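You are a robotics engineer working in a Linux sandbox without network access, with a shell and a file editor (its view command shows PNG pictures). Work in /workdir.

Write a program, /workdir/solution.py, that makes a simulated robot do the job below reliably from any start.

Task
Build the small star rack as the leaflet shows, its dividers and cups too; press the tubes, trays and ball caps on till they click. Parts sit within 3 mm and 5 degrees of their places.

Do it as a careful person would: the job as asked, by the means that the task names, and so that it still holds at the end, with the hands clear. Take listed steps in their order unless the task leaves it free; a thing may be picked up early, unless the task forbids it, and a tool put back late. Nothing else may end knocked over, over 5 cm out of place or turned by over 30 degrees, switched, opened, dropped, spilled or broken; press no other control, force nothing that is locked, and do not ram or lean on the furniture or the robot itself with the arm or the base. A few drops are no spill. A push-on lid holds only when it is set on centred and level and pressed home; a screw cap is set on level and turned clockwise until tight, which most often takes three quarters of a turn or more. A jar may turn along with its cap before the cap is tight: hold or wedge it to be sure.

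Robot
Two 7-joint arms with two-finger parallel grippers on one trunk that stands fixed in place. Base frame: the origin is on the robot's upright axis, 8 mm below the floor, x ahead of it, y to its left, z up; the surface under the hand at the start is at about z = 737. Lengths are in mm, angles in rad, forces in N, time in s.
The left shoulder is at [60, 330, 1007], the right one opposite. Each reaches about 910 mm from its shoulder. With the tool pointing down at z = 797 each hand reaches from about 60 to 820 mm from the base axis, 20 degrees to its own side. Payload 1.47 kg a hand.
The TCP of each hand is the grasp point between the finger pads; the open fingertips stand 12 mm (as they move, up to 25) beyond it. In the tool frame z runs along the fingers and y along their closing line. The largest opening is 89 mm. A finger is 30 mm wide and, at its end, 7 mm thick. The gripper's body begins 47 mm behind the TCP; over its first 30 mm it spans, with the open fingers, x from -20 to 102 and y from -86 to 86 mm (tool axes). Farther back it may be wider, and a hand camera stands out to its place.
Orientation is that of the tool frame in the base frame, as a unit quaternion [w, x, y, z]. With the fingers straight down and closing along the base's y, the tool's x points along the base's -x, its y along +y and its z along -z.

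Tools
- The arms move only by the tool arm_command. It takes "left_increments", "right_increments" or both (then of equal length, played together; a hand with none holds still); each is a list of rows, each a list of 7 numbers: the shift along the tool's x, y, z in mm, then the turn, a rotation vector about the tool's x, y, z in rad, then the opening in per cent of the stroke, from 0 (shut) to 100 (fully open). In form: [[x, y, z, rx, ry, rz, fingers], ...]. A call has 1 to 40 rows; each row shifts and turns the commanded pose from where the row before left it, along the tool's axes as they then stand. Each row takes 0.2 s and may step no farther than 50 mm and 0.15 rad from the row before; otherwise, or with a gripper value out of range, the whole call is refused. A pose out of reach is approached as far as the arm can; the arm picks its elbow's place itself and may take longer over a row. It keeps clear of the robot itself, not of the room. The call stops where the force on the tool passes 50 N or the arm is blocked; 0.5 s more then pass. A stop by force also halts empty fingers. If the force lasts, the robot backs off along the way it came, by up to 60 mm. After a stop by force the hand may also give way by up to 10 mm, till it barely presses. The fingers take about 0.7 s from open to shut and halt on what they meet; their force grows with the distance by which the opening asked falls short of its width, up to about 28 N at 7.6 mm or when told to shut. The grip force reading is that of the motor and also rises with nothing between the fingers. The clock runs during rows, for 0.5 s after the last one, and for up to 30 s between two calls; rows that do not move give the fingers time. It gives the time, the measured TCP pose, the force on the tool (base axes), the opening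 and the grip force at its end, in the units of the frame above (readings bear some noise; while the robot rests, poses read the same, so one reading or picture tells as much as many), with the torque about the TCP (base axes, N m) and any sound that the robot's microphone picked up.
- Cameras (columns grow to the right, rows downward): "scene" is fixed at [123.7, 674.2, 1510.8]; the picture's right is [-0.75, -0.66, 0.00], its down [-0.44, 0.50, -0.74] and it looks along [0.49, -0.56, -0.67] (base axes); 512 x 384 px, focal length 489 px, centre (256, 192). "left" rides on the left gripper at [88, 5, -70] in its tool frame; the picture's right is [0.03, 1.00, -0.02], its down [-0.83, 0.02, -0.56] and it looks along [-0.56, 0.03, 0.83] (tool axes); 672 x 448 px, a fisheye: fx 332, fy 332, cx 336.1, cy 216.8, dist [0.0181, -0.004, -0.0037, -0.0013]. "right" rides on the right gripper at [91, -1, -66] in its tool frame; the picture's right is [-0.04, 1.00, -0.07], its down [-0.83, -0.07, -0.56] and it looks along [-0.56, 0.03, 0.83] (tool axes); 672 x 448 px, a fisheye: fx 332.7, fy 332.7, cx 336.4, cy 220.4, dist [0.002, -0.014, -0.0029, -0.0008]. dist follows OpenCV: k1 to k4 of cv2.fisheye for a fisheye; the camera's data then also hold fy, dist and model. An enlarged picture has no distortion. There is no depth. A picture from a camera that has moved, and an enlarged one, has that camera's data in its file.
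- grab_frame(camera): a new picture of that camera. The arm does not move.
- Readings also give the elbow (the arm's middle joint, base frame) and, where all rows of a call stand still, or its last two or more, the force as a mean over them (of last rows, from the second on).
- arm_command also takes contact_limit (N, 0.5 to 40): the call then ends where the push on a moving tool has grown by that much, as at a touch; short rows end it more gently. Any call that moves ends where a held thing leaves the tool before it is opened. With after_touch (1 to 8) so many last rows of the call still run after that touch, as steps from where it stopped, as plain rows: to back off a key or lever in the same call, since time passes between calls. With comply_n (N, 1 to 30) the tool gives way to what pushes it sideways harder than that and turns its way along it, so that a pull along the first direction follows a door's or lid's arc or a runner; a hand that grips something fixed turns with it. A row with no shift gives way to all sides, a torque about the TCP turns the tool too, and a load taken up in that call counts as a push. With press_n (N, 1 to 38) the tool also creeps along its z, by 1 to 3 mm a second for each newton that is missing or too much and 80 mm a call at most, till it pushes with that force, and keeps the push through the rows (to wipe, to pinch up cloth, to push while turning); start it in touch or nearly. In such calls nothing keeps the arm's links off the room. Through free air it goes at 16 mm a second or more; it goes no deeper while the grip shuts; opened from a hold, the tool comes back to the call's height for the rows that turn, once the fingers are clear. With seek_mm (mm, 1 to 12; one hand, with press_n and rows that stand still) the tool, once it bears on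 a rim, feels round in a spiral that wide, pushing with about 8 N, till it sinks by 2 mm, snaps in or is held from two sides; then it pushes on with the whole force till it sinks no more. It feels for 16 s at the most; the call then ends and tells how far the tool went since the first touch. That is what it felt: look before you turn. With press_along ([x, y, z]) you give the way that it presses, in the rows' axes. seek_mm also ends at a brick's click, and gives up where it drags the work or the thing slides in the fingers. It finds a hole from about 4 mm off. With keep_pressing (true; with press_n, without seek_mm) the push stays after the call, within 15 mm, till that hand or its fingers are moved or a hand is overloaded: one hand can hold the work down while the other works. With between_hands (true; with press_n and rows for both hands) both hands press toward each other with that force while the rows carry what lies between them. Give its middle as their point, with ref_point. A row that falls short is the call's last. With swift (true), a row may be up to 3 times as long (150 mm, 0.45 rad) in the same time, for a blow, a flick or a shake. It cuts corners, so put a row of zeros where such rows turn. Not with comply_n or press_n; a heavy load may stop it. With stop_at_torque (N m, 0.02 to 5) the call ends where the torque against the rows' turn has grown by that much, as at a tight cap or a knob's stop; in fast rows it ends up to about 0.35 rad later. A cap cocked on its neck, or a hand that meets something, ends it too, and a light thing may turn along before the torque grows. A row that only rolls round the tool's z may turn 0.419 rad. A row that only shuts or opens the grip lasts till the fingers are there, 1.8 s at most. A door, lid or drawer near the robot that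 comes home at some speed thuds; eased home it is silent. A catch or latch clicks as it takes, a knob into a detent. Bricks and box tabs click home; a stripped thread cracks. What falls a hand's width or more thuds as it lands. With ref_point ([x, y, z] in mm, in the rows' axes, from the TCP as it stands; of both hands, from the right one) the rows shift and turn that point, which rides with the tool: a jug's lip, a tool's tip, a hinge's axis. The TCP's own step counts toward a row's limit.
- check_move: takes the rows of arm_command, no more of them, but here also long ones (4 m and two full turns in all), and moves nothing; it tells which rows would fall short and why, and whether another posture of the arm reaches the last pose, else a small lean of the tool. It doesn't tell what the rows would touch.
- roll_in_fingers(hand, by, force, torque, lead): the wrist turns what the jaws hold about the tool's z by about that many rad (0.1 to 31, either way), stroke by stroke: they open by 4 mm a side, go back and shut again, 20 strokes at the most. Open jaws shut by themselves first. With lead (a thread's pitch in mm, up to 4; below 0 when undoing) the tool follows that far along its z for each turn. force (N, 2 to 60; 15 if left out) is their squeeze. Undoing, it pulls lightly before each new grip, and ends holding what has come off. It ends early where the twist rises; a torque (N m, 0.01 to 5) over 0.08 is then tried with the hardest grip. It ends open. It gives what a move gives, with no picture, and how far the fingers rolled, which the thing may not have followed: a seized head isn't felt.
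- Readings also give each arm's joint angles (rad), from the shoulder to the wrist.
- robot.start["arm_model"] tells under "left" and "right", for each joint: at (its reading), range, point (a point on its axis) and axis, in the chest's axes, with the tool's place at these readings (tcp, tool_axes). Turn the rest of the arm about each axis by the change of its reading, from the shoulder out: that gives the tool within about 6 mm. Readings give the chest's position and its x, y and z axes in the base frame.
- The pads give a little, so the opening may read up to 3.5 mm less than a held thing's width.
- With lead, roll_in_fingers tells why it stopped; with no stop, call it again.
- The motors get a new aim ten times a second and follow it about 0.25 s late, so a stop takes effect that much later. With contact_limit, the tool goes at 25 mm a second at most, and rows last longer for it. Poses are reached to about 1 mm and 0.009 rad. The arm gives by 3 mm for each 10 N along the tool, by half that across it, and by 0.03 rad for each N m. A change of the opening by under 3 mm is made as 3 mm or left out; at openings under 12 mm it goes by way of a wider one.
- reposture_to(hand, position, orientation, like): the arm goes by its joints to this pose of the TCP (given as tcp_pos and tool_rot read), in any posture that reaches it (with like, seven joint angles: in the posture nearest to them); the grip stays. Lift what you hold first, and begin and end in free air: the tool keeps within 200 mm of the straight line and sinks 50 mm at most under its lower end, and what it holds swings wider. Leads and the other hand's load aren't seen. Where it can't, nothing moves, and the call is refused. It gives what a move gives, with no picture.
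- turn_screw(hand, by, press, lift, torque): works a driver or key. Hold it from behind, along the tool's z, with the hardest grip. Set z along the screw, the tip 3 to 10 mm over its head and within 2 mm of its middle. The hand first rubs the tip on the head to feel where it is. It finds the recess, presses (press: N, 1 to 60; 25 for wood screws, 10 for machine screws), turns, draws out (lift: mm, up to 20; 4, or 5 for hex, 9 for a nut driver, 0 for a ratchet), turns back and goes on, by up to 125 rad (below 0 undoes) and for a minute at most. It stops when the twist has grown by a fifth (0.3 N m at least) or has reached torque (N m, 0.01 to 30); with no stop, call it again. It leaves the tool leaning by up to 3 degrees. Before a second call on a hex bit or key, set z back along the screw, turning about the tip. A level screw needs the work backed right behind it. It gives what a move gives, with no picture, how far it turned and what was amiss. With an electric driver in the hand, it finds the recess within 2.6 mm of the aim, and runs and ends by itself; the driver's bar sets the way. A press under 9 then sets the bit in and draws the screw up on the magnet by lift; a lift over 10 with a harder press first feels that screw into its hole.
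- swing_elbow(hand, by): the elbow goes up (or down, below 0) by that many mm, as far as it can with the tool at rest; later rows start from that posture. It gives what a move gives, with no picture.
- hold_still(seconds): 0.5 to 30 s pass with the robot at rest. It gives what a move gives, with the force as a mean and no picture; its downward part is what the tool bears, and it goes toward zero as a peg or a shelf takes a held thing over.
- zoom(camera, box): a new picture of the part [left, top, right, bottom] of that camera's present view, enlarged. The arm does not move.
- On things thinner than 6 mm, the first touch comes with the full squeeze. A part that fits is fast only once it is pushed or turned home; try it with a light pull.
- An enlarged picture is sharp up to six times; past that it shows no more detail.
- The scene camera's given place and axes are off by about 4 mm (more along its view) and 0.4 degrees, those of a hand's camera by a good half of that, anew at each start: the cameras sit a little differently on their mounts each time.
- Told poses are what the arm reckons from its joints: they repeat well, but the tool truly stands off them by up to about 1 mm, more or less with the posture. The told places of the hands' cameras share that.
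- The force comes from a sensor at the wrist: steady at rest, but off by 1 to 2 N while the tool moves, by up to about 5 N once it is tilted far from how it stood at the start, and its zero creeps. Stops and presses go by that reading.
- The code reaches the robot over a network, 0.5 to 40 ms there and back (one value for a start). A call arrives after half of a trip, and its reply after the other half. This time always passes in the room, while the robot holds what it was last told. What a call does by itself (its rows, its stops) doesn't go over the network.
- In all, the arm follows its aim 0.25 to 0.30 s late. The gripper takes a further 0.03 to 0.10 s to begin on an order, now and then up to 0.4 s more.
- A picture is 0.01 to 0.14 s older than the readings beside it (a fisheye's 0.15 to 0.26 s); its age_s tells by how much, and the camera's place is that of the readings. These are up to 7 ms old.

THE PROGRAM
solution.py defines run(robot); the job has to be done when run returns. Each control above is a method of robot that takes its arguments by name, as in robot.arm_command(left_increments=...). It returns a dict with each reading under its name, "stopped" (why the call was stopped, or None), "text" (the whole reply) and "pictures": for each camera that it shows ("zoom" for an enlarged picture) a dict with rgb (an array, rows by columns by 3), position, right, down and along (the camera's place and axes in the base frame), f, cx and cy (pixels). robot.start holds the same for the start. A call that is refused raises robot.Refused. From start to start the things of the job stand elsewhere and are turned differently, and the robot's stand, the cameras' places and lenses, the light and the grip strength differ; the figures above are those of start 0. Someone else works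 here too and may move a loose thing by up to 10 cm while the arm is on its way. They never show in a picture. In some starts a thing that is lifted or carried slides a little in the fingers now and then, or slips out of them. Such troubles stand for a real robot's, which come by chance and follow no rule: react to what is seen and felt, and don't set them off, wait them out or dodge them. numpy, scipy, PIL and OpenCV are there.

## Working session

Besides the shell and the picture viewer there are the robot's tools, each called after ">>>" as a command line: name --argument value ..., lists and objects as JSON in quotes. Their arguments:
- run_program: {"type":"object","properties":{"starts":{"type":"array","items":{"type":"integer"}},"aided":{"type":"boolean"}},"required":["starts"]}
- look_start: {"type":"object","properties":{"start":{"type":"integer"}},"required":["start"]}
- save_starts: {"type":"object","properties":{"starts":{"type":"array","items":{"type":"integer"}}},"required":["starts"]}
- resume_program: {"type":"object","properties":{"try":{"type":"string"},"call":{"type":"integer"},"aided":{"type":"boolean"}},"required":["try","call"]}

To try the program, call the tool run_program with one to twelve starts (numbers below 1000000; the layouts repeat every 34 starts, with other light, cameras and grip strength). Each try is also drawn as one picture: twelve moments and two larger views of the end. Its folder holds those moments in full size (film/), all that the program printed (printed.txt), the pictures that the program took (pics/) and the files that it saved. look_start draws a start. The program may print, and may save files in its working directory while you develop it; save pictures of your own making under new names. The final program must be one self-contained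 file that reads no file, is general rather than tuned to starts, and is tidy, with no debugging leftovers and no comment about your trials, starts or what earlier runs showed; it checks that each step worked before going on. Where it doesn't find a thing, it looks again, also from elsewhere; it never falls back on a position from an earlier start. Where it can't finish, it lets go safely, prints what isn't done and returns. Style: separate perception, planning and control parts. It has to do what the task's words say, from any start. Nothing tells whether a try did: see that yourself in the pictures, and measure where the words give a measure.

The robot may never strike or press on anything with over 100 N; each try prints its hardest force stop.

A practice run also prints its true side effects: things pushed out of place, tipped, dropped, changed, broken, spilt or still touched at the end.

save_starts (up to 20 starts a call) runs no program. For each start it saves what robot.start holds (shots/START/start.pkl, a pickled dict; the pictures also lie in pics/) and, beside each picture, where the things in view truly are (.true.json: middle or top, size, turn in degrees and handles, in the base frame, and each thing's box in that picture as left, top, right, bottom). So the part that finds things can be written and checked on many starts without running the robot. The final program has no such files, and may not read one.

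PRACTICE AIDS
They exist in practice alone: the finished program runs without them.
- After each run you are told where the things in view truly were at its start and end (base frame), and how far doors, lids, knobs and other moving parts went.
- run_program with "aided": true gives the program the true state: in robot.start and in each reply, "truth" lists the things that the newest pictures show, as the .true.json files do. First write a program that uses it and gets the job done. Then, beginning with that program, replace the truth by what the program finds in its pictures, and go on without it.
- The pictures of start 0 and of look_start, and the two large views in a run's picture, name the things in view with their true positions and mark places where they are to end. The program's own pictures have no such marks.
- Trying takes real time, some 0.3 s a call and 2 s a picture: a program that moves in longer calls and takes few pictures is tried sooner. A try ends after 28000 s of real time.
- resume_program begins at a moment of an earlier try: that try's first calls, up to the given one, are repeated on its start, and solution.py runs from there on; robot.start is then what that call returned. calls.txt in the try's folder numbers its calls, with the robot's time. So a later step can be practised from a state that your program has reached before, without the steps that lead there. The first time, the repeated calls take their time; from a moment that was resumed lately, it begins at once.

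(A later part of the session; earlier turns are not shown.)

```bash
cd /workdir && cat lg; sed -n 560,800p runs/040_start103/log.txt | cut -c1-170
```

```text
#!/bin/bash
# lg RUN START FROM TO [all]: log lines between two times
f=$(printf "/workdir/runs/%03d_start%s/log.txt" $1 $2)
awk -v a=${3:-0} -v b=${4:-99999} '($1+0>=a && $1+0<=b) || $2 !~ /^#/' $f | { if [ -z "$5" ]; then grep -v "   go \|SEARCH\|   opening"; else cat; fi; } | sed -E 's/ +/ /g; s/\[ /[/g; s/ \]/]/g; s/-0\. /0 /g; s/([0-9])\. /\1 /g' | cut -c1-${W:-170}
 770.3 #587  pick? purple divider [340. 206. 732.] left grasp 0 w30 lean 15 slant -0.00 cost 5.1
 772.4 #588    go l 1 [328.2 262.  837.5] tilt 14 spin -82 err [-0.1 -0.4 -0.5] r[-0.2 -0.1 -0.1] q3 0.2
 776.6 #589    feel l 5.0 left 0.0 off [0.2 1.2 0.6] r[ 0.2  0.1 -0.1] F [ 0.  -0.3  0. ]
 777.6 #590    feel l 3.0 left 5.6 off [0.3 1.1 5.4] r[ 0.2  0.1 -0.1] F [ 0.1 -0.2  0. ]
 778.8 #591    opening 20.99992284279526 -> 30.0 F [ 1.1 -0.1  1.8]
 780.2 #592    feel l 5 left 0.0 off [-0.4  0.5 -0.6] r[ 0.2  0.1 -0.1] F [-0.1  0.  -0.1]
 782.6 #593    go l 8 [328.3 262.7 837.5] tilt 15 spin -82 err [-0.   0.3 -0.5] r[ 0.2  0.1 -0.1] q3 0.2
 782.6 #594    held divider f109 s0.93 n141 moved [-1.6 -0.1  1.4] r[-0.1  0.2  0.1]
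 782.6 #594  HAND_OVER
 787.4 #595    go l 13 [ 559.8  480.9 1114.8] tilt 26 spin -89 err [-0.2  0.9 -0.2] r[ 0.2 -0.1  0.3] q3 -0.5
 792.6 #598    go r 17 [ 333.8   83.3 1098.1] tilt 37 spin 167 err [-1.3 -0.1  1.4] r[-0.   0.1  0.2] q3 0.8
 795.7 #600    go l 11 [ 380.2  219.6 1058.9] tilt 45 spin -150 err [ 0.2  0.1 -0.3] r[-0.   0.3 -0.3] q3 -0.3
 797.8 #601    go l 7 [ 379.8  170.3 1009.5] tilt 45 spin -149 err [-0.2  0.3 -0.3] r[-0.1 -0.2  0.2] q3 -0.2
 797.8 #602    held divider f110 s0.94 n139 moved [-0.7 -0.3  0.5] r[-0.4  0.2 -0.3]
 799.5 #603    go r 4 [ 333.7  105.1 1069.9] tilt 37 spin 167 err [-0.8 -0.1  1.1] r[0.1 0.3 0. ] q3 0.9
 801.8 #604    feel r 4.0 left 0.0 off [-0.8 -0.5  1.3] r[0.1 0.3 0. ] F [ 0.3 -0.8  0.1]
 803.0 #605    opening 0 -> 2.8 F [-0.2 -2.   0.2]
 804.0 #606    opening 38.99992284279526 -> 38.8 F [-0.2  0.3  0.3]
 806.1 #607    go l 7 [ 380.1  219.7 1059.4] tilt 44 spin -149 err [0.3 0.1 0.3] r[ 0.1 -0.2  0.2] q3 -0.3
 809.2 #608    go l 11 [ 560.   480.4 1114.1] tilt 26 spin -90 err [ 0.   0.4 -0.9] r[-0.1 -0.  -0. ] q3 -0.5
 810.3 #609    opening 88.8 -> 88.4 F [0.1 0.  0.3]
 810.3 #609  SEAT
 813.2 #611    go r 10 [ 539.6   51.3 1046.2] tilt 29 spin 173 err [-0.7  0.3  0.2] r[ 0.2  0.2 -0. ] q3 1.8
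 817.3 #612    go r 16 [ 559.8 -480.4 1116.1] tilt 26 spin 90 err [-0.2 -0.4  1.1] r[-0.4 -0.   0.2] q3 0.7
 820.5 #614    HEARD thud, thud
 820.5 #614    STOP stopped in row 13 (right hand): the held thing left the tool; the commanded pose is now the measured one
 820.5 #614 RECOVER the purple divider is not in the right hand
 820.5 #614 == STEP 8 purple divider cpu 83
 820.5 #614  SEARCH
 824.7 #616    go r 16 [ 549.3 -145.5  974.8] tilt 25 spin -90 err [-0.5 -0.1  0.5] r[-0.1  0.2 -0.3] q3 1.6
 830.6 #617    go r 25 [ 559.7 -479.5 1114.9] tilt 26 spin 90 err [-0.3  0.5 -0.1] r[-0.1  0.1  0. ] q3 0.9
 832.4 #618     reposture_to
 840.2 #622    go r 25 [ 549.7 -145.4  974.3] tilt 26 spin -89 err [-0.1 -0.  -0. ] r[ 0.2 -0.   0.1] q3 0.4
 840.2 #623 find f111 purple divider [572. -74. 732.] t89? missing {}
 845.8 #625    go r 17 [ 606.7 -106.8  844.2] tilt 26 spin -29 err [-0.8  0.7 -0.4] r[-0.1  0.2  0.6] q3 0.5
 845.8 #627    refit purple divider f112 True s0.89 [567.8 -92.1 730.8] tilt 90 moved [ 1.4  0.1 -1. ] r[ 0.1 -0.  -0. ]
 845.8 #627  SEARCH
 845.8 #627  pick? purple divider [573. -74. 731.] None
 845.8 #627  pick? purple divider [573. -74. 731.] right grasp 0 w30 lean 30 slant 0.00 cost 6.0
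 845.8 #627 RECOVER the right arm has no way to where it should go
 845.8 #627 == STEP 8 purple divider cpu 86
 845.8 #627  SEARCH
 845.8 #627  SEARCH
 845.8 #627  pick? purple divider [573. -74. 731.] None
 845.8 #627  pick? purple divider [573. -74. 731.] right grasp 0 w30 lean 30 slant -0.00 cost 6.1
 845.8 #627 RECOVER the right arm has no way to where it should go
 845.8 #627 == STEP 8 purple divider cpu 87
 845.8 #627  SEARCH
 845.8 #627  SEARCH
 845.8 #627  pick? purple divider [573. -74. 731.] None
 845.8 #627  pick? purple divider [573. -74. 731.] right grasp 0 w30 lean 30 slant 0.00 cost 10.0
 845.8 #627 RECOVER the right arm has no way to where it should go
 845.8 #627 == STEP 8 purple divider cpu 88
 845.8 #627  SEARCH
 845.8 #627  SEARCH
 845.8 #627  pick? purple divider [573. -74. 731.] None
 845.8 #627  pick? purple divider [573. -74. 731.] right grasp 0 w30 lean 30 slant -0.00 cost 10.1
 845.8 #627 RECOVER the right arm has no way to where it should go
 845.8 #627 == STEP 8 purple divider cpu 88
 845.8 #627  SEARCH
 845.8 #627  SEARCH
 845.8 #627  pick? purple divider [573. -74. 731.] None
 845.8 #627  pick? purple divider [573. -74. 731.] right grasp 0 w30 lean 30 slant 0.00 cost 14.0
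 845.8 #627 RECOVER the right arm has no way to where it should go
 845.8 #627 == STEP 8 purple divider cpu 89
 845.8 #627  SEARCH
 845.8 #627  SEARCH
 845.8 #627  pick? purple divider [573. -74. 731.] None
 845.8 #627  pick? purple divider [573. -74. 731.] right grasp 0 w30 lean 30 slant -0.00 cost 14.1
 845.8 #627 RECOVER the right arm has no way to where it should go
 845.8 #627 == STEP 8 purple divider cpu 90
 845.8 #627  SEARCH
 845.8 #627  SEARCH
 845.8 #627  pick? purple divider [573. -74. 731.] None
 845.8 #627  pick? purple divider [573. -74. 731.] None
 845.8 #627 RELAY purple divider
 845.8 #627  pick? purple divider [573. -74. 731.] None
 845.8 #627 MAKE_ROOM purple divider
 845.8 #627  SHOVE_RACK
 868.3 #630    go r 73 [530.9 -71.3 847.9] tilt 30 spin 83 err [ 0.4 -0.4 -0.1] r[ 0.1 -0.   0.2] q3 0.8
 871.9 #631    feel r 4.0 left 0.0 off [ 0.6 -0.8  0.9] r[ 0.1 -0.   0.2] F [-0.2 -0.8  0. ]
 876.6 #632    feel r 12.0 left 0.0 off [0.  0.5 0.5] r[ 0.1 -0.1  0.2] F [ 0.2 -1.  -0.1]
 877.8 #633    go r 2 [525.1   9.  778.6] tilt 30 spin 83 err [-0.7  0.   0.6] r[ 0.1 -0.   0.2] q3 0.7
 880.0 #634    go r 7 [525.8   8.6 836.8] tilt 30 spin 83 err [ 0.2 -0.4  0.6] r[ 0.1 -0.   0.1] q3 0.7
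 884.4 #635    go r 17 [ 559.6 -479.8 1114.8] tilt 26 spin 89 err [-0.4  0.2 -0.2] r[ 0.2  0.2 -0.3] q3 0.5
 885.5 #636    opening 88.8 -> 88.8 F [ 0.2 -0.7  0. ]
 889.6 #638    go l 16 [ 468.1  141.  1161.8] tilt 25 spin 180 err [-0.5 -0.4  0.2] r[-0.1  0.1 -0. ] q3 0.2
 889.6 #639    rack f113 True s0.83 moved [ 1.8  3.1 -1.9] r[-0.1  0.1  0.2] tilt 0.11
 893.5 #641    go l 14 [542.7 -97.7 854.4] tilt 13 spin -149 err [ 0.2  0.3 -0.3] r[0.1 0.  0.1] q3 0.3
 893.5 #643    refit purple divider f114 True s0.93 [567.5 -91.4 731.7] tilt 90 moved [-0.4  0.7  0.9] r[-0.1 -0.1 -0.1]
 893.5 #643  pick? purple divider [573. -73. 732.] None
 893.5 #643  pick? purple divider [573. -73. 732.] right grasp 0 w30 lean 15 slant -0.00 cost 2.9
 898.8 #644    go l 19 [ 559.7  480.6 1114.8] tilt 26 spin -90 err [-0.3  0.6 -0.2] r[ 0.1 -0.1 -0.2] q3 -0.2
 902.7 #646    go r 15 [535.9 -66.2 837.8] tilt 14 spin 163 err [ 0.3 -0.1 -0.2] r[-0.1  0.  -0.2] q3 0.7
 902.7 #648    refit purple divider f115 True s0.90 [567.4 -90.8 731.7] tilt 90 moved [-0.   0.6 -0. ] r[ 0.  -0.   0.1]
 902.7 #648  pick? purple divider [573. -73. 732.] right grasp 0 w30 lean 15 slant -0.00 cost 2.6
 904.3 #649    go r 1 [534.7 -65.6 837.9] tilt 14 spin 163 err [-0.8 -0.1 -0.1] r[-0.1  0.  -0.3] q3 0.7
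 908.5 #650    feel r 5.0 left 0.0 off [ 0.  -0.4  0.1] r[-0.1  0.  -0.3] F [ 0.2 -0.7  0.1]
 909.5 #651    feel r 3.0 left 5.1 off [ 0.  -0.3  5. ] r[-0.1  0.  -0.3] F [ 0.1 -0.8  0.6]
 911.0 #652    opening 20.999993444245764 -> 30.0 F [-0.7 -0.3  2.8]
 912.4 #653    feel r 5 left 0.0 off [ 0.6 -0.4 -0.3] r[-0.  0. -0.] F [ 0.  -0.4 -0.3]
 914.8 #654    go r 8 [536.  -66.  837.1] tilt 14 spin 163 err [ 0.5 -0.5 -0.5] r[-0.  0. -0.] q3 0.7
 914.8 #655    held divider f116 s0.91 n266 moved [ 0.4 -0.   2.3] r[0.1 0.1 0.9]
 914.8 #655  HAND_OVER
 914.8 #655 RECOVER the purple divider can't be handed over
 914.8 #655  SET_DOWN
 919.1 #657    go r 11 [ 546.5 -120.5  863.5] tilt 0 spin 120 err [-0.3  0.  -0.6] r[-0.1 -0.1  0.3] q3 0.7
 919.1 #658    held divider f117 s0.92 n267 moved [0.3 0.  2.3] r[-0.7 -0.2  0.6]
 920.1 #659    go r 1 [ 547.  -120.3  858. ] tilt 0 spin 119 err [ 0.2  0.2 -0.1] r[-0.1 -0.1 -0.2] q3 0.7
 923.9 #660    feel r 4.0 left 0.0 off [ 0.3 -0.2 -0.7] r[-0.1 -0.1 -0.2] F [-0.1 -0.3  0.1]
 926.1 #661    feel r 2.5 left 0.0 off [ 0.2 -0.1  0.3] r[-0.2 -0.  -0.2] F [-0.2 -0.2  0.7]
 927.0 #662    opening 38.99999344424576 -> 38.8 F [-0.1 -0.6  0.1]
 929.2 #663    go r 7 [ 547.1 -120.5  834.2] tilt 0 spin 119 err [ 0.3  0.  -0.5] r[-0.2 -0.  -0.2] q3 0.7
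 929.2 #663 == STEP 8 purple divider cpu 95
 929.2 #663  SEARCH
 929.2 #663  SEARCH
 935.1 #665    go r 24 [ 568.4 -194.   853.6] tilt 26 spin -90 err [ 0.1  0.2 -0.5] r[0.1 0.  0. ] q3 1.4
 935.1 #667    refit purple divider f118 False s0.47 [ 549.  -154.2  741.5] tilt 90 moved [0. 0. 0.] r[0. 0. 0.]
 935.1 #667  STUDY
 936.9 #668    go r 3 [ 568.1 -193.6  882.1] tilt 26 spin -90 err [ 0.4 -0.4 -0.2] r[ 0.1 -0.   0. ] q3 1.4
 940.9 #671    go r 15 [ 512.6 -140.   881.3] tilt 13 spin 0 err [-0.3  0.8 -0.1] r[-0.2 -0.1  0.1] q3 1.6
 949.2 #672    go r 37 [ 560.3 -480.1 1114.6] tilt 26 spin 90 err [ 0.3 -0.1 -0.4] r[0.  0.1 0. ] q3 1.1
 951.1 #673     reposture_to
 960.4 #676    go r 37 [ 513.9 -141.9  879.7] tilt 12 spin 0 err [ 1.  -1.1 -1.7] r[-0.1  0.  -0.1] q3 0.4
 968.8 #679    go r 37 [ 560.8 -196.5  880.7] tilt 12 spin 90 err [-0.5 -0.9 -0.7] r[-0.2  0.   0. ] q3 0.0
 972.2 #681    go r 12 [ 559.3 -480.1 1115.8] tilt 26 spin 89 err [-0.7 -0.1  0.8] r[-0.3 -0.1 -0.1] q3 -0.2
 980.8 #685    go l 29 [ 562.4 -107.9  892.7] tilt 12 spin -89 err [-0.5  0.3  0. ] r[ 0.2 -0.3  0.2] q3 0.2
 980.8 #686 tumbled f119 purple [ 564.5 -144.1  739.7] purple divider [ 565. -146.  731.] t90 s0.64
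 980.8 #686 RECOVER the purple divider does not lie as it seemed to
 980.8 #686 == STEP 8 purple divider cpu 101
 980.8 #686  SEARCH
 980.8 #686  SEARCH
 989.4 #688    go l 16 [ 525.3 -143.7  854.6] tilt 13 spin -179 err [ 0.4  0.  -0.3] r[ 0.2 -0.1  0.1] q3 0.3
 989.4 #690    refit purple divider f120 True s0.93 [ 548.1 -154.2  731.5] tilt 90 moved [0.1 0.8 0.2] r[-0.1  0.2 -0.1]
 989.4 #690  pick? purple divider [ 565. -145.  731.] None
 989.4 #690  pick? purple divider [ 565. -145.  731.] right grasp 0 w30 lean 15 slant 0.00 cost 2.5
 994.9 #691    go l 20 [ 560.5  480.5 1113.9] tilt 26 spin -90 err [ 0.5  0.5 -1.1] r[ 0.1 -0.  -0.1] q3 -0.3
 998.4 #693    go r 13 [ 580. -180.  838.] tilt 14 spin 119 err [0.5 0.  0. ] r[-0.1 -0.1  0. ] q3 0.1
 998.4 #695    refit purple divider f121 True s0.93 [ 548.5 -153.9  732.1] tilt 90 moved [0.4 0.3 0.5] r[ 0.1 -0.1 -0.1]
 998.4 #695  pick? purple divider [ 565. -145.  732.] right grasp 0 w30 lean 15 slant 0.00 cost 2.2
1000.1 #696    go r 1 [ 580.  -180.1  838. ] tilt 14 spin 119 err [ 0.1 -0.3  0. ] r[-0.1 -0.1  0.1] q3 0.1
1004.2 #697    feel r 5.0 left 0.0 off [0.3 0.1 0.4] r[-0.1 -0.1  0.1] F [-0.4 -0.7  0.2]
1005.4 #698    feel r 3.0 left 5.2 off [0.6 0.1 5.1] r[-0.1 -0.1  0.1] F [-0.5 -1.   0.6]
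1007.1 #699    opening 20.99995204362616 -> 30.0 F [ 0.5 -2.1  2.7]
1008.5 #700    feel r 5 left 0.0 off [-0.1  0.1 -0.3] r[-0.3 -0.2  0.2] F [-0.1 -1.  -0.1]
1010.9 #701    go r 8 [ 580.  -179.3  837. ] tilt 14 spin 119 err [ 0.1  0.5 -0.6] r[-0.3 -0.2  0.2] q3 0.1
1010.9 #702    held divider f122 s0.94 n231 moved [-0.1  0.1  2.3] r[ 0.7 -0.5 -0.2]
1010.9 #702  HAND_OVER
1015.2 #703    go r 13 [ 559.9 -480.5 1114.4] tilt 26 spin 90 err [-0.1 -0.5 -0.6] r[ 0.2 -0.   0. ] q3 -0.2
1020.5 #706    go l 17 [356.7 -70.9 975.3] tilt 36 spin 162 err [ 0.   0.7 -1.6] r[ 0.3 -0.1  0.2] q3 0.3
1023.5 #708    STOP stopped in row 12 (right hand): the held thing left the tool; the commanded pose is now the measured one
1023.5 #708 RECOVER the purple divider is not in the right hand
1023.5 #708 == STEP 8 purple divider cpu 104
1023.5 #708  SEARCH
1027.9 #709    HEARD thud
1027.9 #709    go l 17 [ 559.1  480.3 1115.9] tilt 26 spin -89 err [-0.9  0.3  0.9] r[0.1 0.2 0. ] q3 -0.3
1029.3 #710    opening 88.8 -> 88.8 F [ 0.3 -0.1  0.2]
1033.3 #712    go r 16 [ 327.8 -115.6  974. ] tilt 25 spin 90 err [-0.2  0.1 -0.3] r[0.  0.  0.2] q3 1.2
1033.3 #713 find f123  missing {('purple', 'divider'): 1}
1033.3 #713  STUDY
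1042.8 #715    go r 38 [312.9 -70.6 882. ] tilt 26 spin 0 err [-0.1  0.2  0.2] r[ 0.1  0.2 -0. ] q3 0.7
1049.7 #718    go r 29 [ 302.2 -109.3  880.3] tilt 12 spin 149 err [ 0.7  0.1 -0.6] r[-0.1  0.  -0.2] q3 1.0
1057.3 #721    go r 33 [246.6 -80.4 889.3] tilt 0 spin 29 err [0.3 0.  0.4] r[-0.1  0.2 -0.1] q3 0.4
1066.8 #724    go r 40 [ 560.  -479.6 1115.6] tilt 26 spin 90 err [0.  0.4 0.6] r[ 0.1 -0.4  0.1] q3 0.2
1071.3 #726    go l 18 [262.  -38.2 891.4] tilt 12 spin -89 err [-0.2  0.  -0.8] r[ 0.  -0.3  0.1] q3 0.8
1071.3 #727 tumbled f124 purple [263.8 -74.  739.2] None
1075.7 #729    go l 15 [422.2 -22.4 972.6] tilt 25 spin -179 err [ 0.9 -0.3 -0.4] r[0.1 0.1 0.1] q3 0.8
1075.7 #730 find f125  missing {('purple', 'divider'): 1}
1080.5 #732    go l 11 [ 472.7  145.2 1129.4] tilt 25 spin -179 err [ 0.2  0.2 -0.4] r[0.1 0.1 0.1] q3 0.3
1080.5 #733 find f126  missing {('purple', 'divider'): 1}
1080.5 #733  SEARCH
1085.9 #734    go l 16 [ 561.1  479.9 1115.4] tilt 26 spin -90 err [ 1.1 -0.1  0.4] r[-0.1 -0.2  0. ] q3 -0.3
1089.4 #736    go r 13 [ 332.6 -156.   974.4] tilt 26 spin 90 err [-0.4 -0.6  0.1] r[-0.1 -0.2  0.2] q3 1.0
1089.4 #737 find f127  missing {('purple', 'divider'): 1}
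1089.4 #737  STUDY
1098.9 #739    go r 38 [317.  -95.9 882.1] tilt 26 spin 0 err [-0.3 -0.6  0.4] r[-0.  0. -0.] q3 0.4
1105.7 #742    go r 29 [ 305.9 -134.8  880.5] tilt 13 spin 149 err [-0.  -0.9 -0.3] r[-0.1  0.3 -0.1] q3 0.7
1113.3 #745    go r 33 [ 250.3 -105.4  889.2] tilt 0 spin 30 err [-0.4 -0.6  0.4] r[-0.1 -0.1  0.3] q3 0.2
1117.9 #748    go r 18 [270.8 -47.2 880.9] tilt 12 spin -89 err [-0.6 -0.3  0. ] r[0.  0.  0.2] q3 0.7
1117.9 #749 tumbled f128 purple [268.2 -98.5 739.1] None
1121.7 #751    go r 12 [646.3  -7.3 955.9] tilt 39 spin -89 err [ 0.1 -0.8  0.2] r[-0.1 -0.2  0.2] q3 0.5
1121.7 #752 find f129  missing {('purple', 'divider'): 1}
1126.4 #754    go r 11 [ 505.2  110.2 1131.5] tilt 25 spin -120 err [ 0.2 -0.6  0.5] r[-0.  0. -0.] q3 0.4
1126.4 #755 find f130  missing {('purple', 'divider'): 1}
1133.6 #757    go r 22 [ 332.7 -155.1  974. ] tilt 26 spin 90 err [-0.3  0.3 -0.3] r[-0.1  0.1 -0. ] q3 0.5
1133.6 #758 find f131  missing {('purple', 'divider'): 1}
1139.0 #759    go r 13 [ 559.4 -479.8 1114.9] tilt 26 spin 90 err [-0.6  0.2 -0.1] r[-0.2 -0.1  0.2] q3 -0.4
1144.9 #761    go l 25 [498.6 354.6 972.5] tilt 25 spin 90 err [ 0.5  0.1 -0.5] r[0.3 0.3 0.2] q3 -0.0
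1144.9 #762 find f132  missing {('purple', 'divider'): 1}
1152.2 #764    go l 24 [426.8 -20.8 892.4] tilt 26 spin 179 err [ 0.2  0.3 -0.8] r[ 0.1 -0.1 -0.2] q3 1.7
1157.5 #765    go l 22 [ 559.7  480.9 1114. ] tilt 26 spin -90 err [-0.3  0.9 -1. ] r[-0.1 -0.  -0. ] q3 0.3
1162.7 #767    go l 22 [426.9 -21.2 892.8] tilt 26 spin -179 err [ 0.3 -0.1 -0.4] r[ 0.1 -0.   0.1] q3 1.7
1162.7 #768 find f133  missing {('purple', 'divider'): 1}
1170.2 #769    go l 22 [ 560.3  480.8 1114.4] tilt 26 spin -90 err [ 0.3  0.8 -0.6] r[ 0.1  0.1 -0.3] q3 0.3
1173.7 #771    go r 13 [ 333.2 -154.6  975.3] tilt 25 spin 89 err [0.2 0.8 1. ] r[ 0.1 -0.2 -0.3] q3 0.4
1173.7 #772 find f134  missing {('purple', 'divider'): 1}
1179.9 #773    go r 13 [ 559.8 -479.5 1114.4] tilt 26 spin 89 err [-0.2  0.5 -0.6] r[ 0.1  0.2 -0.2] q3 -0.4
1184.1 #775    go l 17 [635.6  79.2 981.7] tilt 12 spin -180 err [0.4 0.8 0.1] r[-0.1 -0.1 -0. ] q3 0.6
1184.1 #776 find f135  missing {('purple', 'divider'): 1}
1191.0 #778    go l 21 [268.7 137.  904.8] tilt 13 spin -89 err [ 0.5 -0.3 -0.1] r[ 0.1 -0.1  0.2] q3 0.8
1191.0 #779 find f136  missing {('purple', 'divider'): 1}
1191.0 #779  STUDY
1202.0 #781    go l 38 [421.9  69.6 979.3] tilt 13 spin 0 err [ 0.4 -0.1  0.7] r[ 0.  -0.2  0. ] q3 -0.0
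1210.8 #783    go l 39 [ 561.1  479.6 1115.2] tilt 26 spin -89 err [ 1.1 -0.4  0.2] r[-0.1  0.4  0.1] q3 -0.5
1214.9 #785    go r 16 [453.4  20.8 967.6] tilt 13 spin 90 err [-0.7  1.   0.2] r[ 0.3 -0.   0.1] q3 0.2
1219.0 #787    go r 16 [ 559.9 -479.8 1115.2] tilt 26 spin 90 err [-0.1  0.2  0.2] r[-0.1  0.1  0.1] q3 -0.5
1223.7 #789    go l 19 [406.9 120.6 965.5] tilt 25 spin -90 err [-0.2  0.2 -0.7] r[ 0.3  0.  -0.2] q3 0.2
1228.1 #792    go l 17 [456.1   2.8 966.5] tilt 26 spin -90 err [ 0.4 -0.  -0.6] r[ 0.1 -0.2 -0. ] q3 0.6
1228.1 #793 tumbled f137 purple [457.3  71.3 825.6] None
1234.0 #794    go l 22 [ 559.4  480.4 1114.2] tilt 26 spin -90 err [-0.6  0.4 -0.8] r[-0.3 -0.1 -0.1] q3 -0.0
1238.0 #796    go r 16 [ 643.3 -304.3  974.8] tilt 26 spin -180 err [-0.4  0.   0.5] r[ 0.1 -0.   0. ] q3 -0.2
1238.0 #797 find f138  missing {('purple', 'divider'): 1}
1243.6 #798    go r 16 [ 560.4 -480.  1115.1] tilt 26 spin 90 err [0.4 0.  0.1] r[ 0.2 -0.   0.2] q3 -0.5
1249.5 #800    go l 25 [557.8 362.3 972.5] tilt 26 spin 90 err [ 0.1  0.2 -0.5] r[-0.1 -0.   0.2] q3 0.3
1249.5 #801 find f139  missing {('purple', 'divider'): 1}
1257.7 #802    go l 25 [ 560.4  479.7 1114.1] tilt 26 spin -90 err [ 0.4 -0.3 -0.9] r[ 0.3  0.1 -0.1] q3 0.0
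1261.4 #804    go r 14 [ 333.9 -154.7  893.6] tilt 25 spin 90 err [-0.1  0.1 -0.7] r[ 0.1 -0.1  0.1] q3 0.4
1261.4 #805 find f140  missing {('purple', 'divider'): 1}
1267.5 #806    go r 14 [ 559.6 -479.5 1115.3] tilt 25 spin 90 err [-0.4  0.5  0.3] r[-0.6  0.2  0. ] q3 -0.5
```

```bash
cd /workdir && cat src/55_terrain.py src/70_arm.py
```

```text
# ======================================================================================
# PLANNING: room for the hand, and routes through free air
# ======================================================================================

class Trouble(Exception):
    """A step did not go as planned."""


class RackMoved(Trouble):
    """The rack is not where it was last seen."""


class NoRoom(Trouble):
    """A load can't be put aside."""


MAP_CORNER, MAP_SIZE = np.array((60, -800)), np.array((960, 1600))


def stamp(heights, points):
    cells = np.clip(np.rint(points[:, :2] - MAP_CORNER).astype(int), 0, MAP_SIZE - 1)
    np.maximum.at(heights.ravel(), cells @ (MAP_SIZE[1], 1), points[:, 2].astype(np.float32))


@functools.lru_cache(maxsize=2)
def ground(x, y, top, yaw):
    """Heights of the table and the board, with the leaflet behind the board and the things beside it fenced off."""
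    board = level_pose(x, y, top, yaw)
    cells = grid(*[np.arange(corner, corner + size) for corner, size in zip(MAP_CORNER, MAP_SIZE)]).reshape(*MAP_SIZE, 2)
    local = (cells - (x, y)) @ board[:2, :2]
    heights = np.where((np.abs(local) <= BOARD_HALF).all(-1), 0.0, -BOARD_THICKNESS)
    heights += np.clip(2 * (local[..., 0] - BOARD_HALF[0] - 30), 0, 280) * (local[..., 1] > 50)
    heights = np.where(np.abs(local[..., 1]) > BOARD_HALF[1] + 160, np.maximum(heights, 140), heights)
    heights = (heights + top).astype(np.float32)
    stamp(heights, apply(board, STANDS.skin(1.0)))
    return heights


class Terrain:
    """The height of whatever stands on the table, as seen from above."""

    def __init__(self, board, parts):
        self.top, self.widened = board[2, 3], {}
        self.fine = ground(*board[:3, 3], yaw_of(board)).copy()
        for part in parts:
            stamp(self.fine, apply(part.at, SKINS[part.kind]))

    def fenced(self, spot, reach):
        """The terrain with the ground round a spot marked as taken."""
        stamp(self.fine, (spot[0], spot[1], self.top + 2) + grid(steps(reach, 5), steps(reach, 5), [0]))
        return self

    def heights(self, points, margin):
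        """The greatest height within a margin (mm) to the side of each point."""
        cell = 1 if margin < 10 else 4
        if margin not in self.widened:
            pooled = cv2.dilate(self.fine, np.ones((cell, cell)), anchor=(0, 0))[::cell, ::cell]
            reach = steps(round(margin / cell), 1)
            self.widened[margin] = cv2.dilate(pooled, (np.hypot(reach[:, None], reach) <= reach[-1] + 0.3).astype(np.uint8))
        rows, columns = (np.clip(points[..., k] - MAP_CORNER[k] + 0.5, 0, MAP_SIZE[k] - 1).astype(int) // cell for k in (0, 1))
        return self.widened[margin][rows, columns]

    def rise(self, points, margin):
        """By how much each set of points has to rise to be over everything within a margin to the side."""
        return (self.heights(points, margin) - points[..., 2]).max(-1)

    def rise_in_transit(self, points, margin):
        """The same with that margin below too, and high enough to pass over a tube that stands anywhere."""
        return np.maximum(self.rise(points, margin), self.top + TUBE_LENGTH - points[..., 2].min(-1)) + margin


@functools.lru_cache(maxsize=None)
def finger_points(opening):
    return finger_shape(opening).skin(5.5)


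@functools.lru_cache(maxsize=None)
def hand_points(arm, opening):
    """Points on the fingers, and on the rest of the hand, in the tool frame."""
    body = hand_shape(opening, arm.mount).skin(13.0)
    return finger_points(opening), body[finger_shape(opening).distance(body) > 0.5]


ARM_RADIUS = 56
# How far the fingers, the wrist and the camera may go over to the other arm's side; near the trunk it is less.
FAR_SIDE, NEAR_TRUNK = np.array((330, 270, 330)), 470
# Margins to the side (mm), each with the cost of having less.
FINGER_ROOM = ((2, np.inf), (4, 1.0), (8, 0.3))
BODY_ROOM = ((6, np.inf), (16, 0.7), (28, 0.2))
ARM_ROOM = ((ARM_RADIUS, np.inf), (ARM_RADIUS + 28, 0.7))


def open_batches(cost):
    """The indices of the finite costs, a few hundred at a time."""
    open_ = np.flatnonzero(np.isfinite(cost))
    return [open_[first:first + 400] for first in range(0, len(open_), 400)]


def rate(arm, terrain, tools, opening, lift=0.0):
    """A cost for going down to each tool pose from a little above: infinite where the arm can't or has no room."""
    slant = np.abs(tools[:, 2, 1])
    cost = np.minimum(22 * slant ** 2, 8 * slant)
    cost[(tools[:, 2, 2] > -0.45) | (slant > 0.75) | (length(tools[:, :3, 3] - arm.chain.shoulder) > 930)] = np.inf
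    ahead, aside, _ = apply_each(tools, np.array([0 * Z, -250 * Z, arm.mount[:3, 3]])).T
    spare = (FAR_SIDE[:, None] - np.maximum(NEAR_TRUNK - ahead, 0) + np.sign(arm.chain.shoulder[1]) * aside).min(0)
    cost += np.where(spare < 0, np.inf, (np.maximum(110 - spare, 0) / 70) ** 2)
    for failed in arm.failures:
        cost += 4 * (length((tools - failed)[:, :2, 3]) < 40) * (np.sum(tools[:, :3, :3] * failed[:3, :3], (1, 2)) > 2.85)
    for points, levels, below in zip(hand_points(arm, round(opening)), (FINGER_ROOM, BODY_ROOM), (0, 1)):
        for probes, tests in ((points[::23], levels[:1]), (points, levels)):
            for open_ in open_batches(cost):
                placed = apply_each(tools[open_], probes)
                for margin, penalty in tests:
                    cost[open_[terrain.rise(placed, margin) + max(below * margin, 0.7) > 0]] += penalty
    for open_ in open_batches(cost):
        strain, links, joints = arm.chain.strain(np.concatenate([tools[open_], shifted(tools[open_], Z * lift)]))
        cost[open_] += strain.reshape(2, -1).max(0) + 0.08 * np.abs(joints[:len(open_), 6] - arm.joints[6])
        for margin, penalty in ARM_ROOM:
            cost[open_[terrain.rise(links[:len(open_)], margin) + margin > 0]] += penalty
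    return cost


def upper_hull(xs, ys):
    """The lowest concave curve that lies over the points, at their xs."""
    def slope(a, b):
        return (b[1] - a[1]) / (b[0] - a[0])

    hull = []
    for x, y in zip(xs, ys):
        while len(hull) > 1 and slope(hull[-2], (x, y)) >= slope(hull[-2], hull[-1]):
            hull.pop()
        hull.append((x, y))
    return np.interp(xs, *np.transpose(hull))


def resample(poses, marks, count):
    """So many poses along a path, evenly spaced by the marks that its poses bear; the first pose is left out."""
    places = np.interp(np.linspace(0, marks[-1], count + 1)[1:], marks, np.arange(len(poses)))
    firsts = np.minimum(places.astype(int), len(poses) - 2)
    return [between(poses[first], poses[first + 1], place - first) for first, place in zip(firsts, places)]


def mileage(poses):
    """How far the hand's outer parts have gone at each pose of a path."""
    gaps = np.array([gap_between(a, b) for a, b in zip(poses, poses[1:])])
    return np.r_[0, np.cumsum(np.maximum(gaps[:, 0], 300 * gaps[:, 1]) + 1e-6)]


# Margins (mm) of a route, each with the longest row that keeps within it and with how far from the ends it holds.
PACES = ((6, 8.0, -1), (12, 20.0, 20), (24, 42.0, 55))


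def arc_over(terrain, body, start, goal, spins, via, extra):
    """A path that turns the tool evenly, bends toward a via point, and arches over what is in its way."""
    corners = [start[:3, 3], (start[:3, 3] + goal[:3, 3]) / 2 + via, goal[:3, 3]]
    flat = length(np.diff(corners, axis=0)[:, :2]).sum()
    span = flat + 150 * (abs(spins[1] - spins[0]) + angle_between(start[:3, 2], goal[:3, 2]))
    shares = np.linspace(0, 1, math.ceil(span / 8) + 2)
    tools = np.array([pose((1 - s) ** 2 * corners[0] + 2 * s * (1 - s) * corners[1] + s * s * corners[2],
                           tool_axes((1 - s) * start[:3, 2] + s * goal[:3, 2], (1 - s) * spins[0] + s * spins[1]))
                      for s in shares])
    placed, from_ends = apply_each(tools, body), span * np.minimum(shares, 1 - shares)
    rise = np.max([terrain.rise_in_transit(placed, margin) * (from_ends > far) for margin, _, far in PACES], 0)
    rise = np.maximum(rise, 0) + extra * (from_ends > 0)
    tools[:, 2, 3] = upper_hull(shares, tools[:, 2, 3] + rise)
    path = [start, *tools, goal]
    marks = mileage(path)
    return np.array([start] + resample(path, marks, math.ceil(marks[-1] / 7)))


def plan_route(arm, terrain, goal, opening=None):
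    """Poses, one to a row, that take the hand and its load to a goal; the rows are short where there is little room."""
    openings = {arm.opening, arm.opening if opening is None else opening}
    body = np.vstack([hand_shape(width, arm.mount).skin(16.0) for width in openings]
                     + ([apply(arm.load.held, HULLS[arm.load.part.kind])] if arm.load else []))
    spins = arm.chain.winding(arm.aim, arm.joints[6]), arm.chain.winding(goal, arm.chain.solve(goal[None])[0][0, 6])
    inward = unit((arm.chain.shoulder - (arm.aim[:3, 3] + goal[:3, 3]) / 2) * (1, 1, 0))
    vias = [(0 * X, 0), (160 * inward, 0), (-200 * X, 0), (360 * inward, 0), (-400 * X, 0), (0 * X, 70),
            (260 * inward, 70), (-160 * inward, 0)]
    best_cost, best = np.inf, None
    for via, extra in vias:
        path = arc_over(terrain, body, arm.aim, goal, spins, via, extra)
        strain, links, _ = arm.chain.strain(path[::3], 6)
        inner = slice(1, -1) if len(strain) > 2 else slice(None)
        tight = sum((terrain.rise(links[inner], radius) + radius > 0).any() for radius in (ARM_RADIUS, ARM_RADIUS - 16))
        cost = min(strain[inner].max(), 60) + 30 * tight + len(path) / 40
        if cost < best_cost:
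            best_cost, best = cost, path
        low = path[:, 2, 3].max() < path[[0, -1], 2, 3].max() + 120
        if low and not tight and strain[inner].max() < max(strain[0], strain[-1]) + 1:
            break
    if best_cost >= 60:
        raise arm.failure(goal, "has no way to where it should go")
    placed, marks = apply_each(best, body), mileage(best)
    pace = np.max([np.where(terrain.rise_in_transit(placed, margin) < 2, row, PACES[0][1]) for margin, row, _ in PACES], 0)
    pace = np.minimum(ndimage.minimum_filter1d(pace, 7), 8 + 0.7 * np.minimum(marks + 10, marks[-1] - marks))
    times = np.r_[0, np.cumsum(np.diff(marks) / np.minimum(pace[1:], pace[:-1]))]
    return resample(best, times, math.ceil(times[-1]))


# ======================================================================================
# CONTROL: one arm with its hand and camera
# ======================================================================================

class Arm:
    """at is the tool's measured pose, aim the commanded one; an arm is busy while it is out of its rest pose."""

    def __init__(self, robot, side):
        self.robot, self.side = robot, side
        self.chain = Chain(robot.start, side)
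        self.load, self.busy, self.clicks, self.failures = None, True, 0, []
        self.read(robot.start)
        self.aim, self.asked = self.at, STROKE
        self.lens = View(robot.start["pictures"][side])
        self.told_mount = inverse(self.at) @ self.lens.told
        self.mount = calibrate_mount(self.lens, self.told_mount, self.opening)

    @property
    def rest(self):
        """The pose, well to the side, from which the camera watches the middle of the board."""
        side = np.sign(self.chain.shoulder[1])
        return pose((560, 480 * side, 1115), tool_axes((0, -0.5 * side, -1), -side * math.pi / 2))

    @property
    def wound(self):
        """Whether the upper arm has twisted far from the posture that the planner reckons with."""
        return abs(self.joints[2]) > 1.5

    def read(self, reply):
        w, x, y, z = reply[self.side + "_tool_rot"]
        self.at = pose(reply[self.side + "_tcp_pos"], Rotation.from_quat([x, y, z, w]).as_matrix())
        self.opening = reply[self.side + "_opening"]
        self.force = np.array(reply[self.side + "_wrist_force"])
        self.joints = np.array(reply[self.side + "_joint angles"])
        self.stopped = reply["stopped"]
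        self.listen(reply)

    def listen(self, reply):
        heard = str(reply.get("heard", ""))
        self.clicks += heard.count("snap") + heard.count("click")
        return reply

    def failure(self, goal, reason):
        """A Trouble with a goal, which later plans will shun."""
        self.failures.append(goal)
        return Trouble(f"the {self.side} arm {reason}")

    def rows(self, poses):
        moves = [inverse(a) @ b for a, b in zip([self.aim] + poses, poses)]
        return [[float(value) for value in (*move[:3, 3], *turn_of(move), 100 * self.asked / STROKE)] for move in moves]

    def command(self, poses, **options):
        """Plays poses, one to a row, and tells whether all of them were played."""
        for first in range(0, len(poses), 40):
            batch = poses[first:first + 40]
            try:
                self.read(self.robot.arm_command(**{self.side + "_increments": self.rows(batch)}, **options))
            except self.robot.Refused as refusal:
                raise self.failure(poses[-1], "had a move refused") from refusal
            if self.stopped:
                way = unit(batch[-1][:3, 3] - self.aim[:3, 3])
                on_line = shifted(self.aim, way * (way @ (self.at[:3, 3] - self.aim[:3, 3])))
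                self.aim = on_line if "row's line" in self.stopped else self.at
                if self.load and "left the tool" in self.stopped:
                    raise Slipped(self)
                return False
            self.aim = batch[-1]
        return True

    def line_to(self, goal, step):
        distance, angle = gap_between(self.aim, goal)
        count = max(math.ceil(max(distance, 300 * angle) / step - 1e-3), 1)
        return [between(self.aim, goal, (k + 1) / count) for k in range(count)]

    def can_follow(self, poses):
        rows = self.rows(poses[::-1 - len(poses) // 41][::-1])
        return "every row is in reach" in self.robot.check_move(**{self.side + "_increments": rows})["text"]

    def follow(self, poses):
        """Plays poses through free air, and makes sure that the hand ends at the last one."""
        goal = poses[-1]
        for _ in range(3):
            if not self.command(poses + [goal]) and "left the tool" not in self.stopped:
                raise self.failure(goal, "was stopped on its way")
            if gap_between(self.at, self.aim)[0] > 1.5:
                self.command([self.aim] * 2)
            distance, angle = gap_between(self.at, goal)
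            if distance < 2.5 and angle < 0.025:
                self.aim = between(self.aim, self.at, 0.35)
                return
            self.aim = self.at
            if distance > 40:
                break
            poses = self.line_to(goal, 8)
        raise self.failure(goal, "fell short")

    def move(self, goal, step=10.0):
        self.follow(self.line_to(goal, step))

    def settle(self, goal):
        """Comes down to just over a goal in small steps, making up for what the arm misses to the side."""
        for height in (6.0, 3.5, 2.0, 1.0, 0.4, 0.0, 0.0):
            self.command(self.line_to(shifted(goal, Z * height), 5))
            self.aim = between(self.aim, self.at, 0.7)
            if height <= 2 and length((self.at - goal)[:2, 3]) < 0.35:
                break

    def feel(self, goal, force, step=5.0):
        """Goes straight toward a goal till the push grows by a force; tells how many mm are left."""
        self.command(self.line_to(goal, step) + [goal], contact_limit=force)
        return float(length(goal[:3, 3] - self.at[:3, 3])) if self.stopped else 0.0

    def bear_down(self, forces, idle):
        """From a touch, pushes straight down with each force in turn till there is a click, and eases off again.

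        The aim makes up for the way that the arm gives, so that the fingers drag nothing aside."""
        touch, clicks = self.at, self.clicks
        for force in forces:
            give = self.chain.give(self.joints, force * Z + idle - self.force)
            give += 0.7 * np.r_[(self.at - touch)[:2, 3], 0, turn_of(self.at @ inverse(touch))]
            aim = pose(self.aim[:3, 3] - give[:3], turn(-give[3:]) @ self.aim[:3, :3])
            if not self.command(self.line_to(aim, 2.5) + [aim]) or self.clicks > clicks or gap_between(self.at, touch)[0] > 14:
                break
        self.command(self.line_to(touch, 6))

    def wipe(self, move, force):
        """From a touch, goes sideways while it pushes down with a force."""
        poses = [self.aim] * 3 + self.line_to(shifted(self.aim, move), 4)
        self.command(poses, press_n=force, press_along=(-self.aim[2, :3]).tolist())
        self.aim = self.at

    def set_opening(self, width):
        self.asked = width
        self.command([self.aim])

    def unwind(self):
        """Takes the planner's posture again; the hand has to be in free air."""
        x, y, z, w = Rotation.from_matrix(self.at[:3, :3]).as_quat()
        try:
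            self.read(self.robot.reposture_to(hand=self.side, position=self.at[:3, 3].tolist(), orientation=[w, x, y, z],
                                              like=self.chain.solve(self.at[None])[0][0].tolist()))
        except self.robot.Refused:
            return
        self.aim = self.at

    def look(self, target=None, radius=60.0):
        """A picture of the hand's camera, enlarged around a target if one is given."""
        picture = None
        if target is not None:
            self.lens.camera = self.at @ self.mount
            middle, half = self.lens.project(target), max(radius * self.lens.scale(target), 40)
            box = np.clip([middle - half, middle + half], 0, self.lens.size)
            if (box[1] - box[0]).min() > half:
                reply = self.robot.zoom(camera=self.side, box=[int(value) for value in box.ravel()])
                picture = self.listen(reply)["pictures"]["zoom"]
        if picture is None:
            picture = self.listen(self.robot.grab_frame(camera=self.side))["pictures"][self.side]
        view = View(picture, inverse(self.told_mount) @ self.mount)
        view.tool = view.told @ inverse(self.told_mount)
        view.hand.add_solids(hand_shape(self.opening), view.tool)
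        return view.mask([])


class Slipped(Trouble):
    """An arm no longer holds its load."""

    def __init__(self, arm):
        super().__init__(f"the {arm.load.part} is not in the {arm.side} hand")
        self.part, self.where = arm.load.part, apply(arm.at @ arm.load.held, PROBES[arm.load.part.kind].mean(0))
        arm.load = None
```

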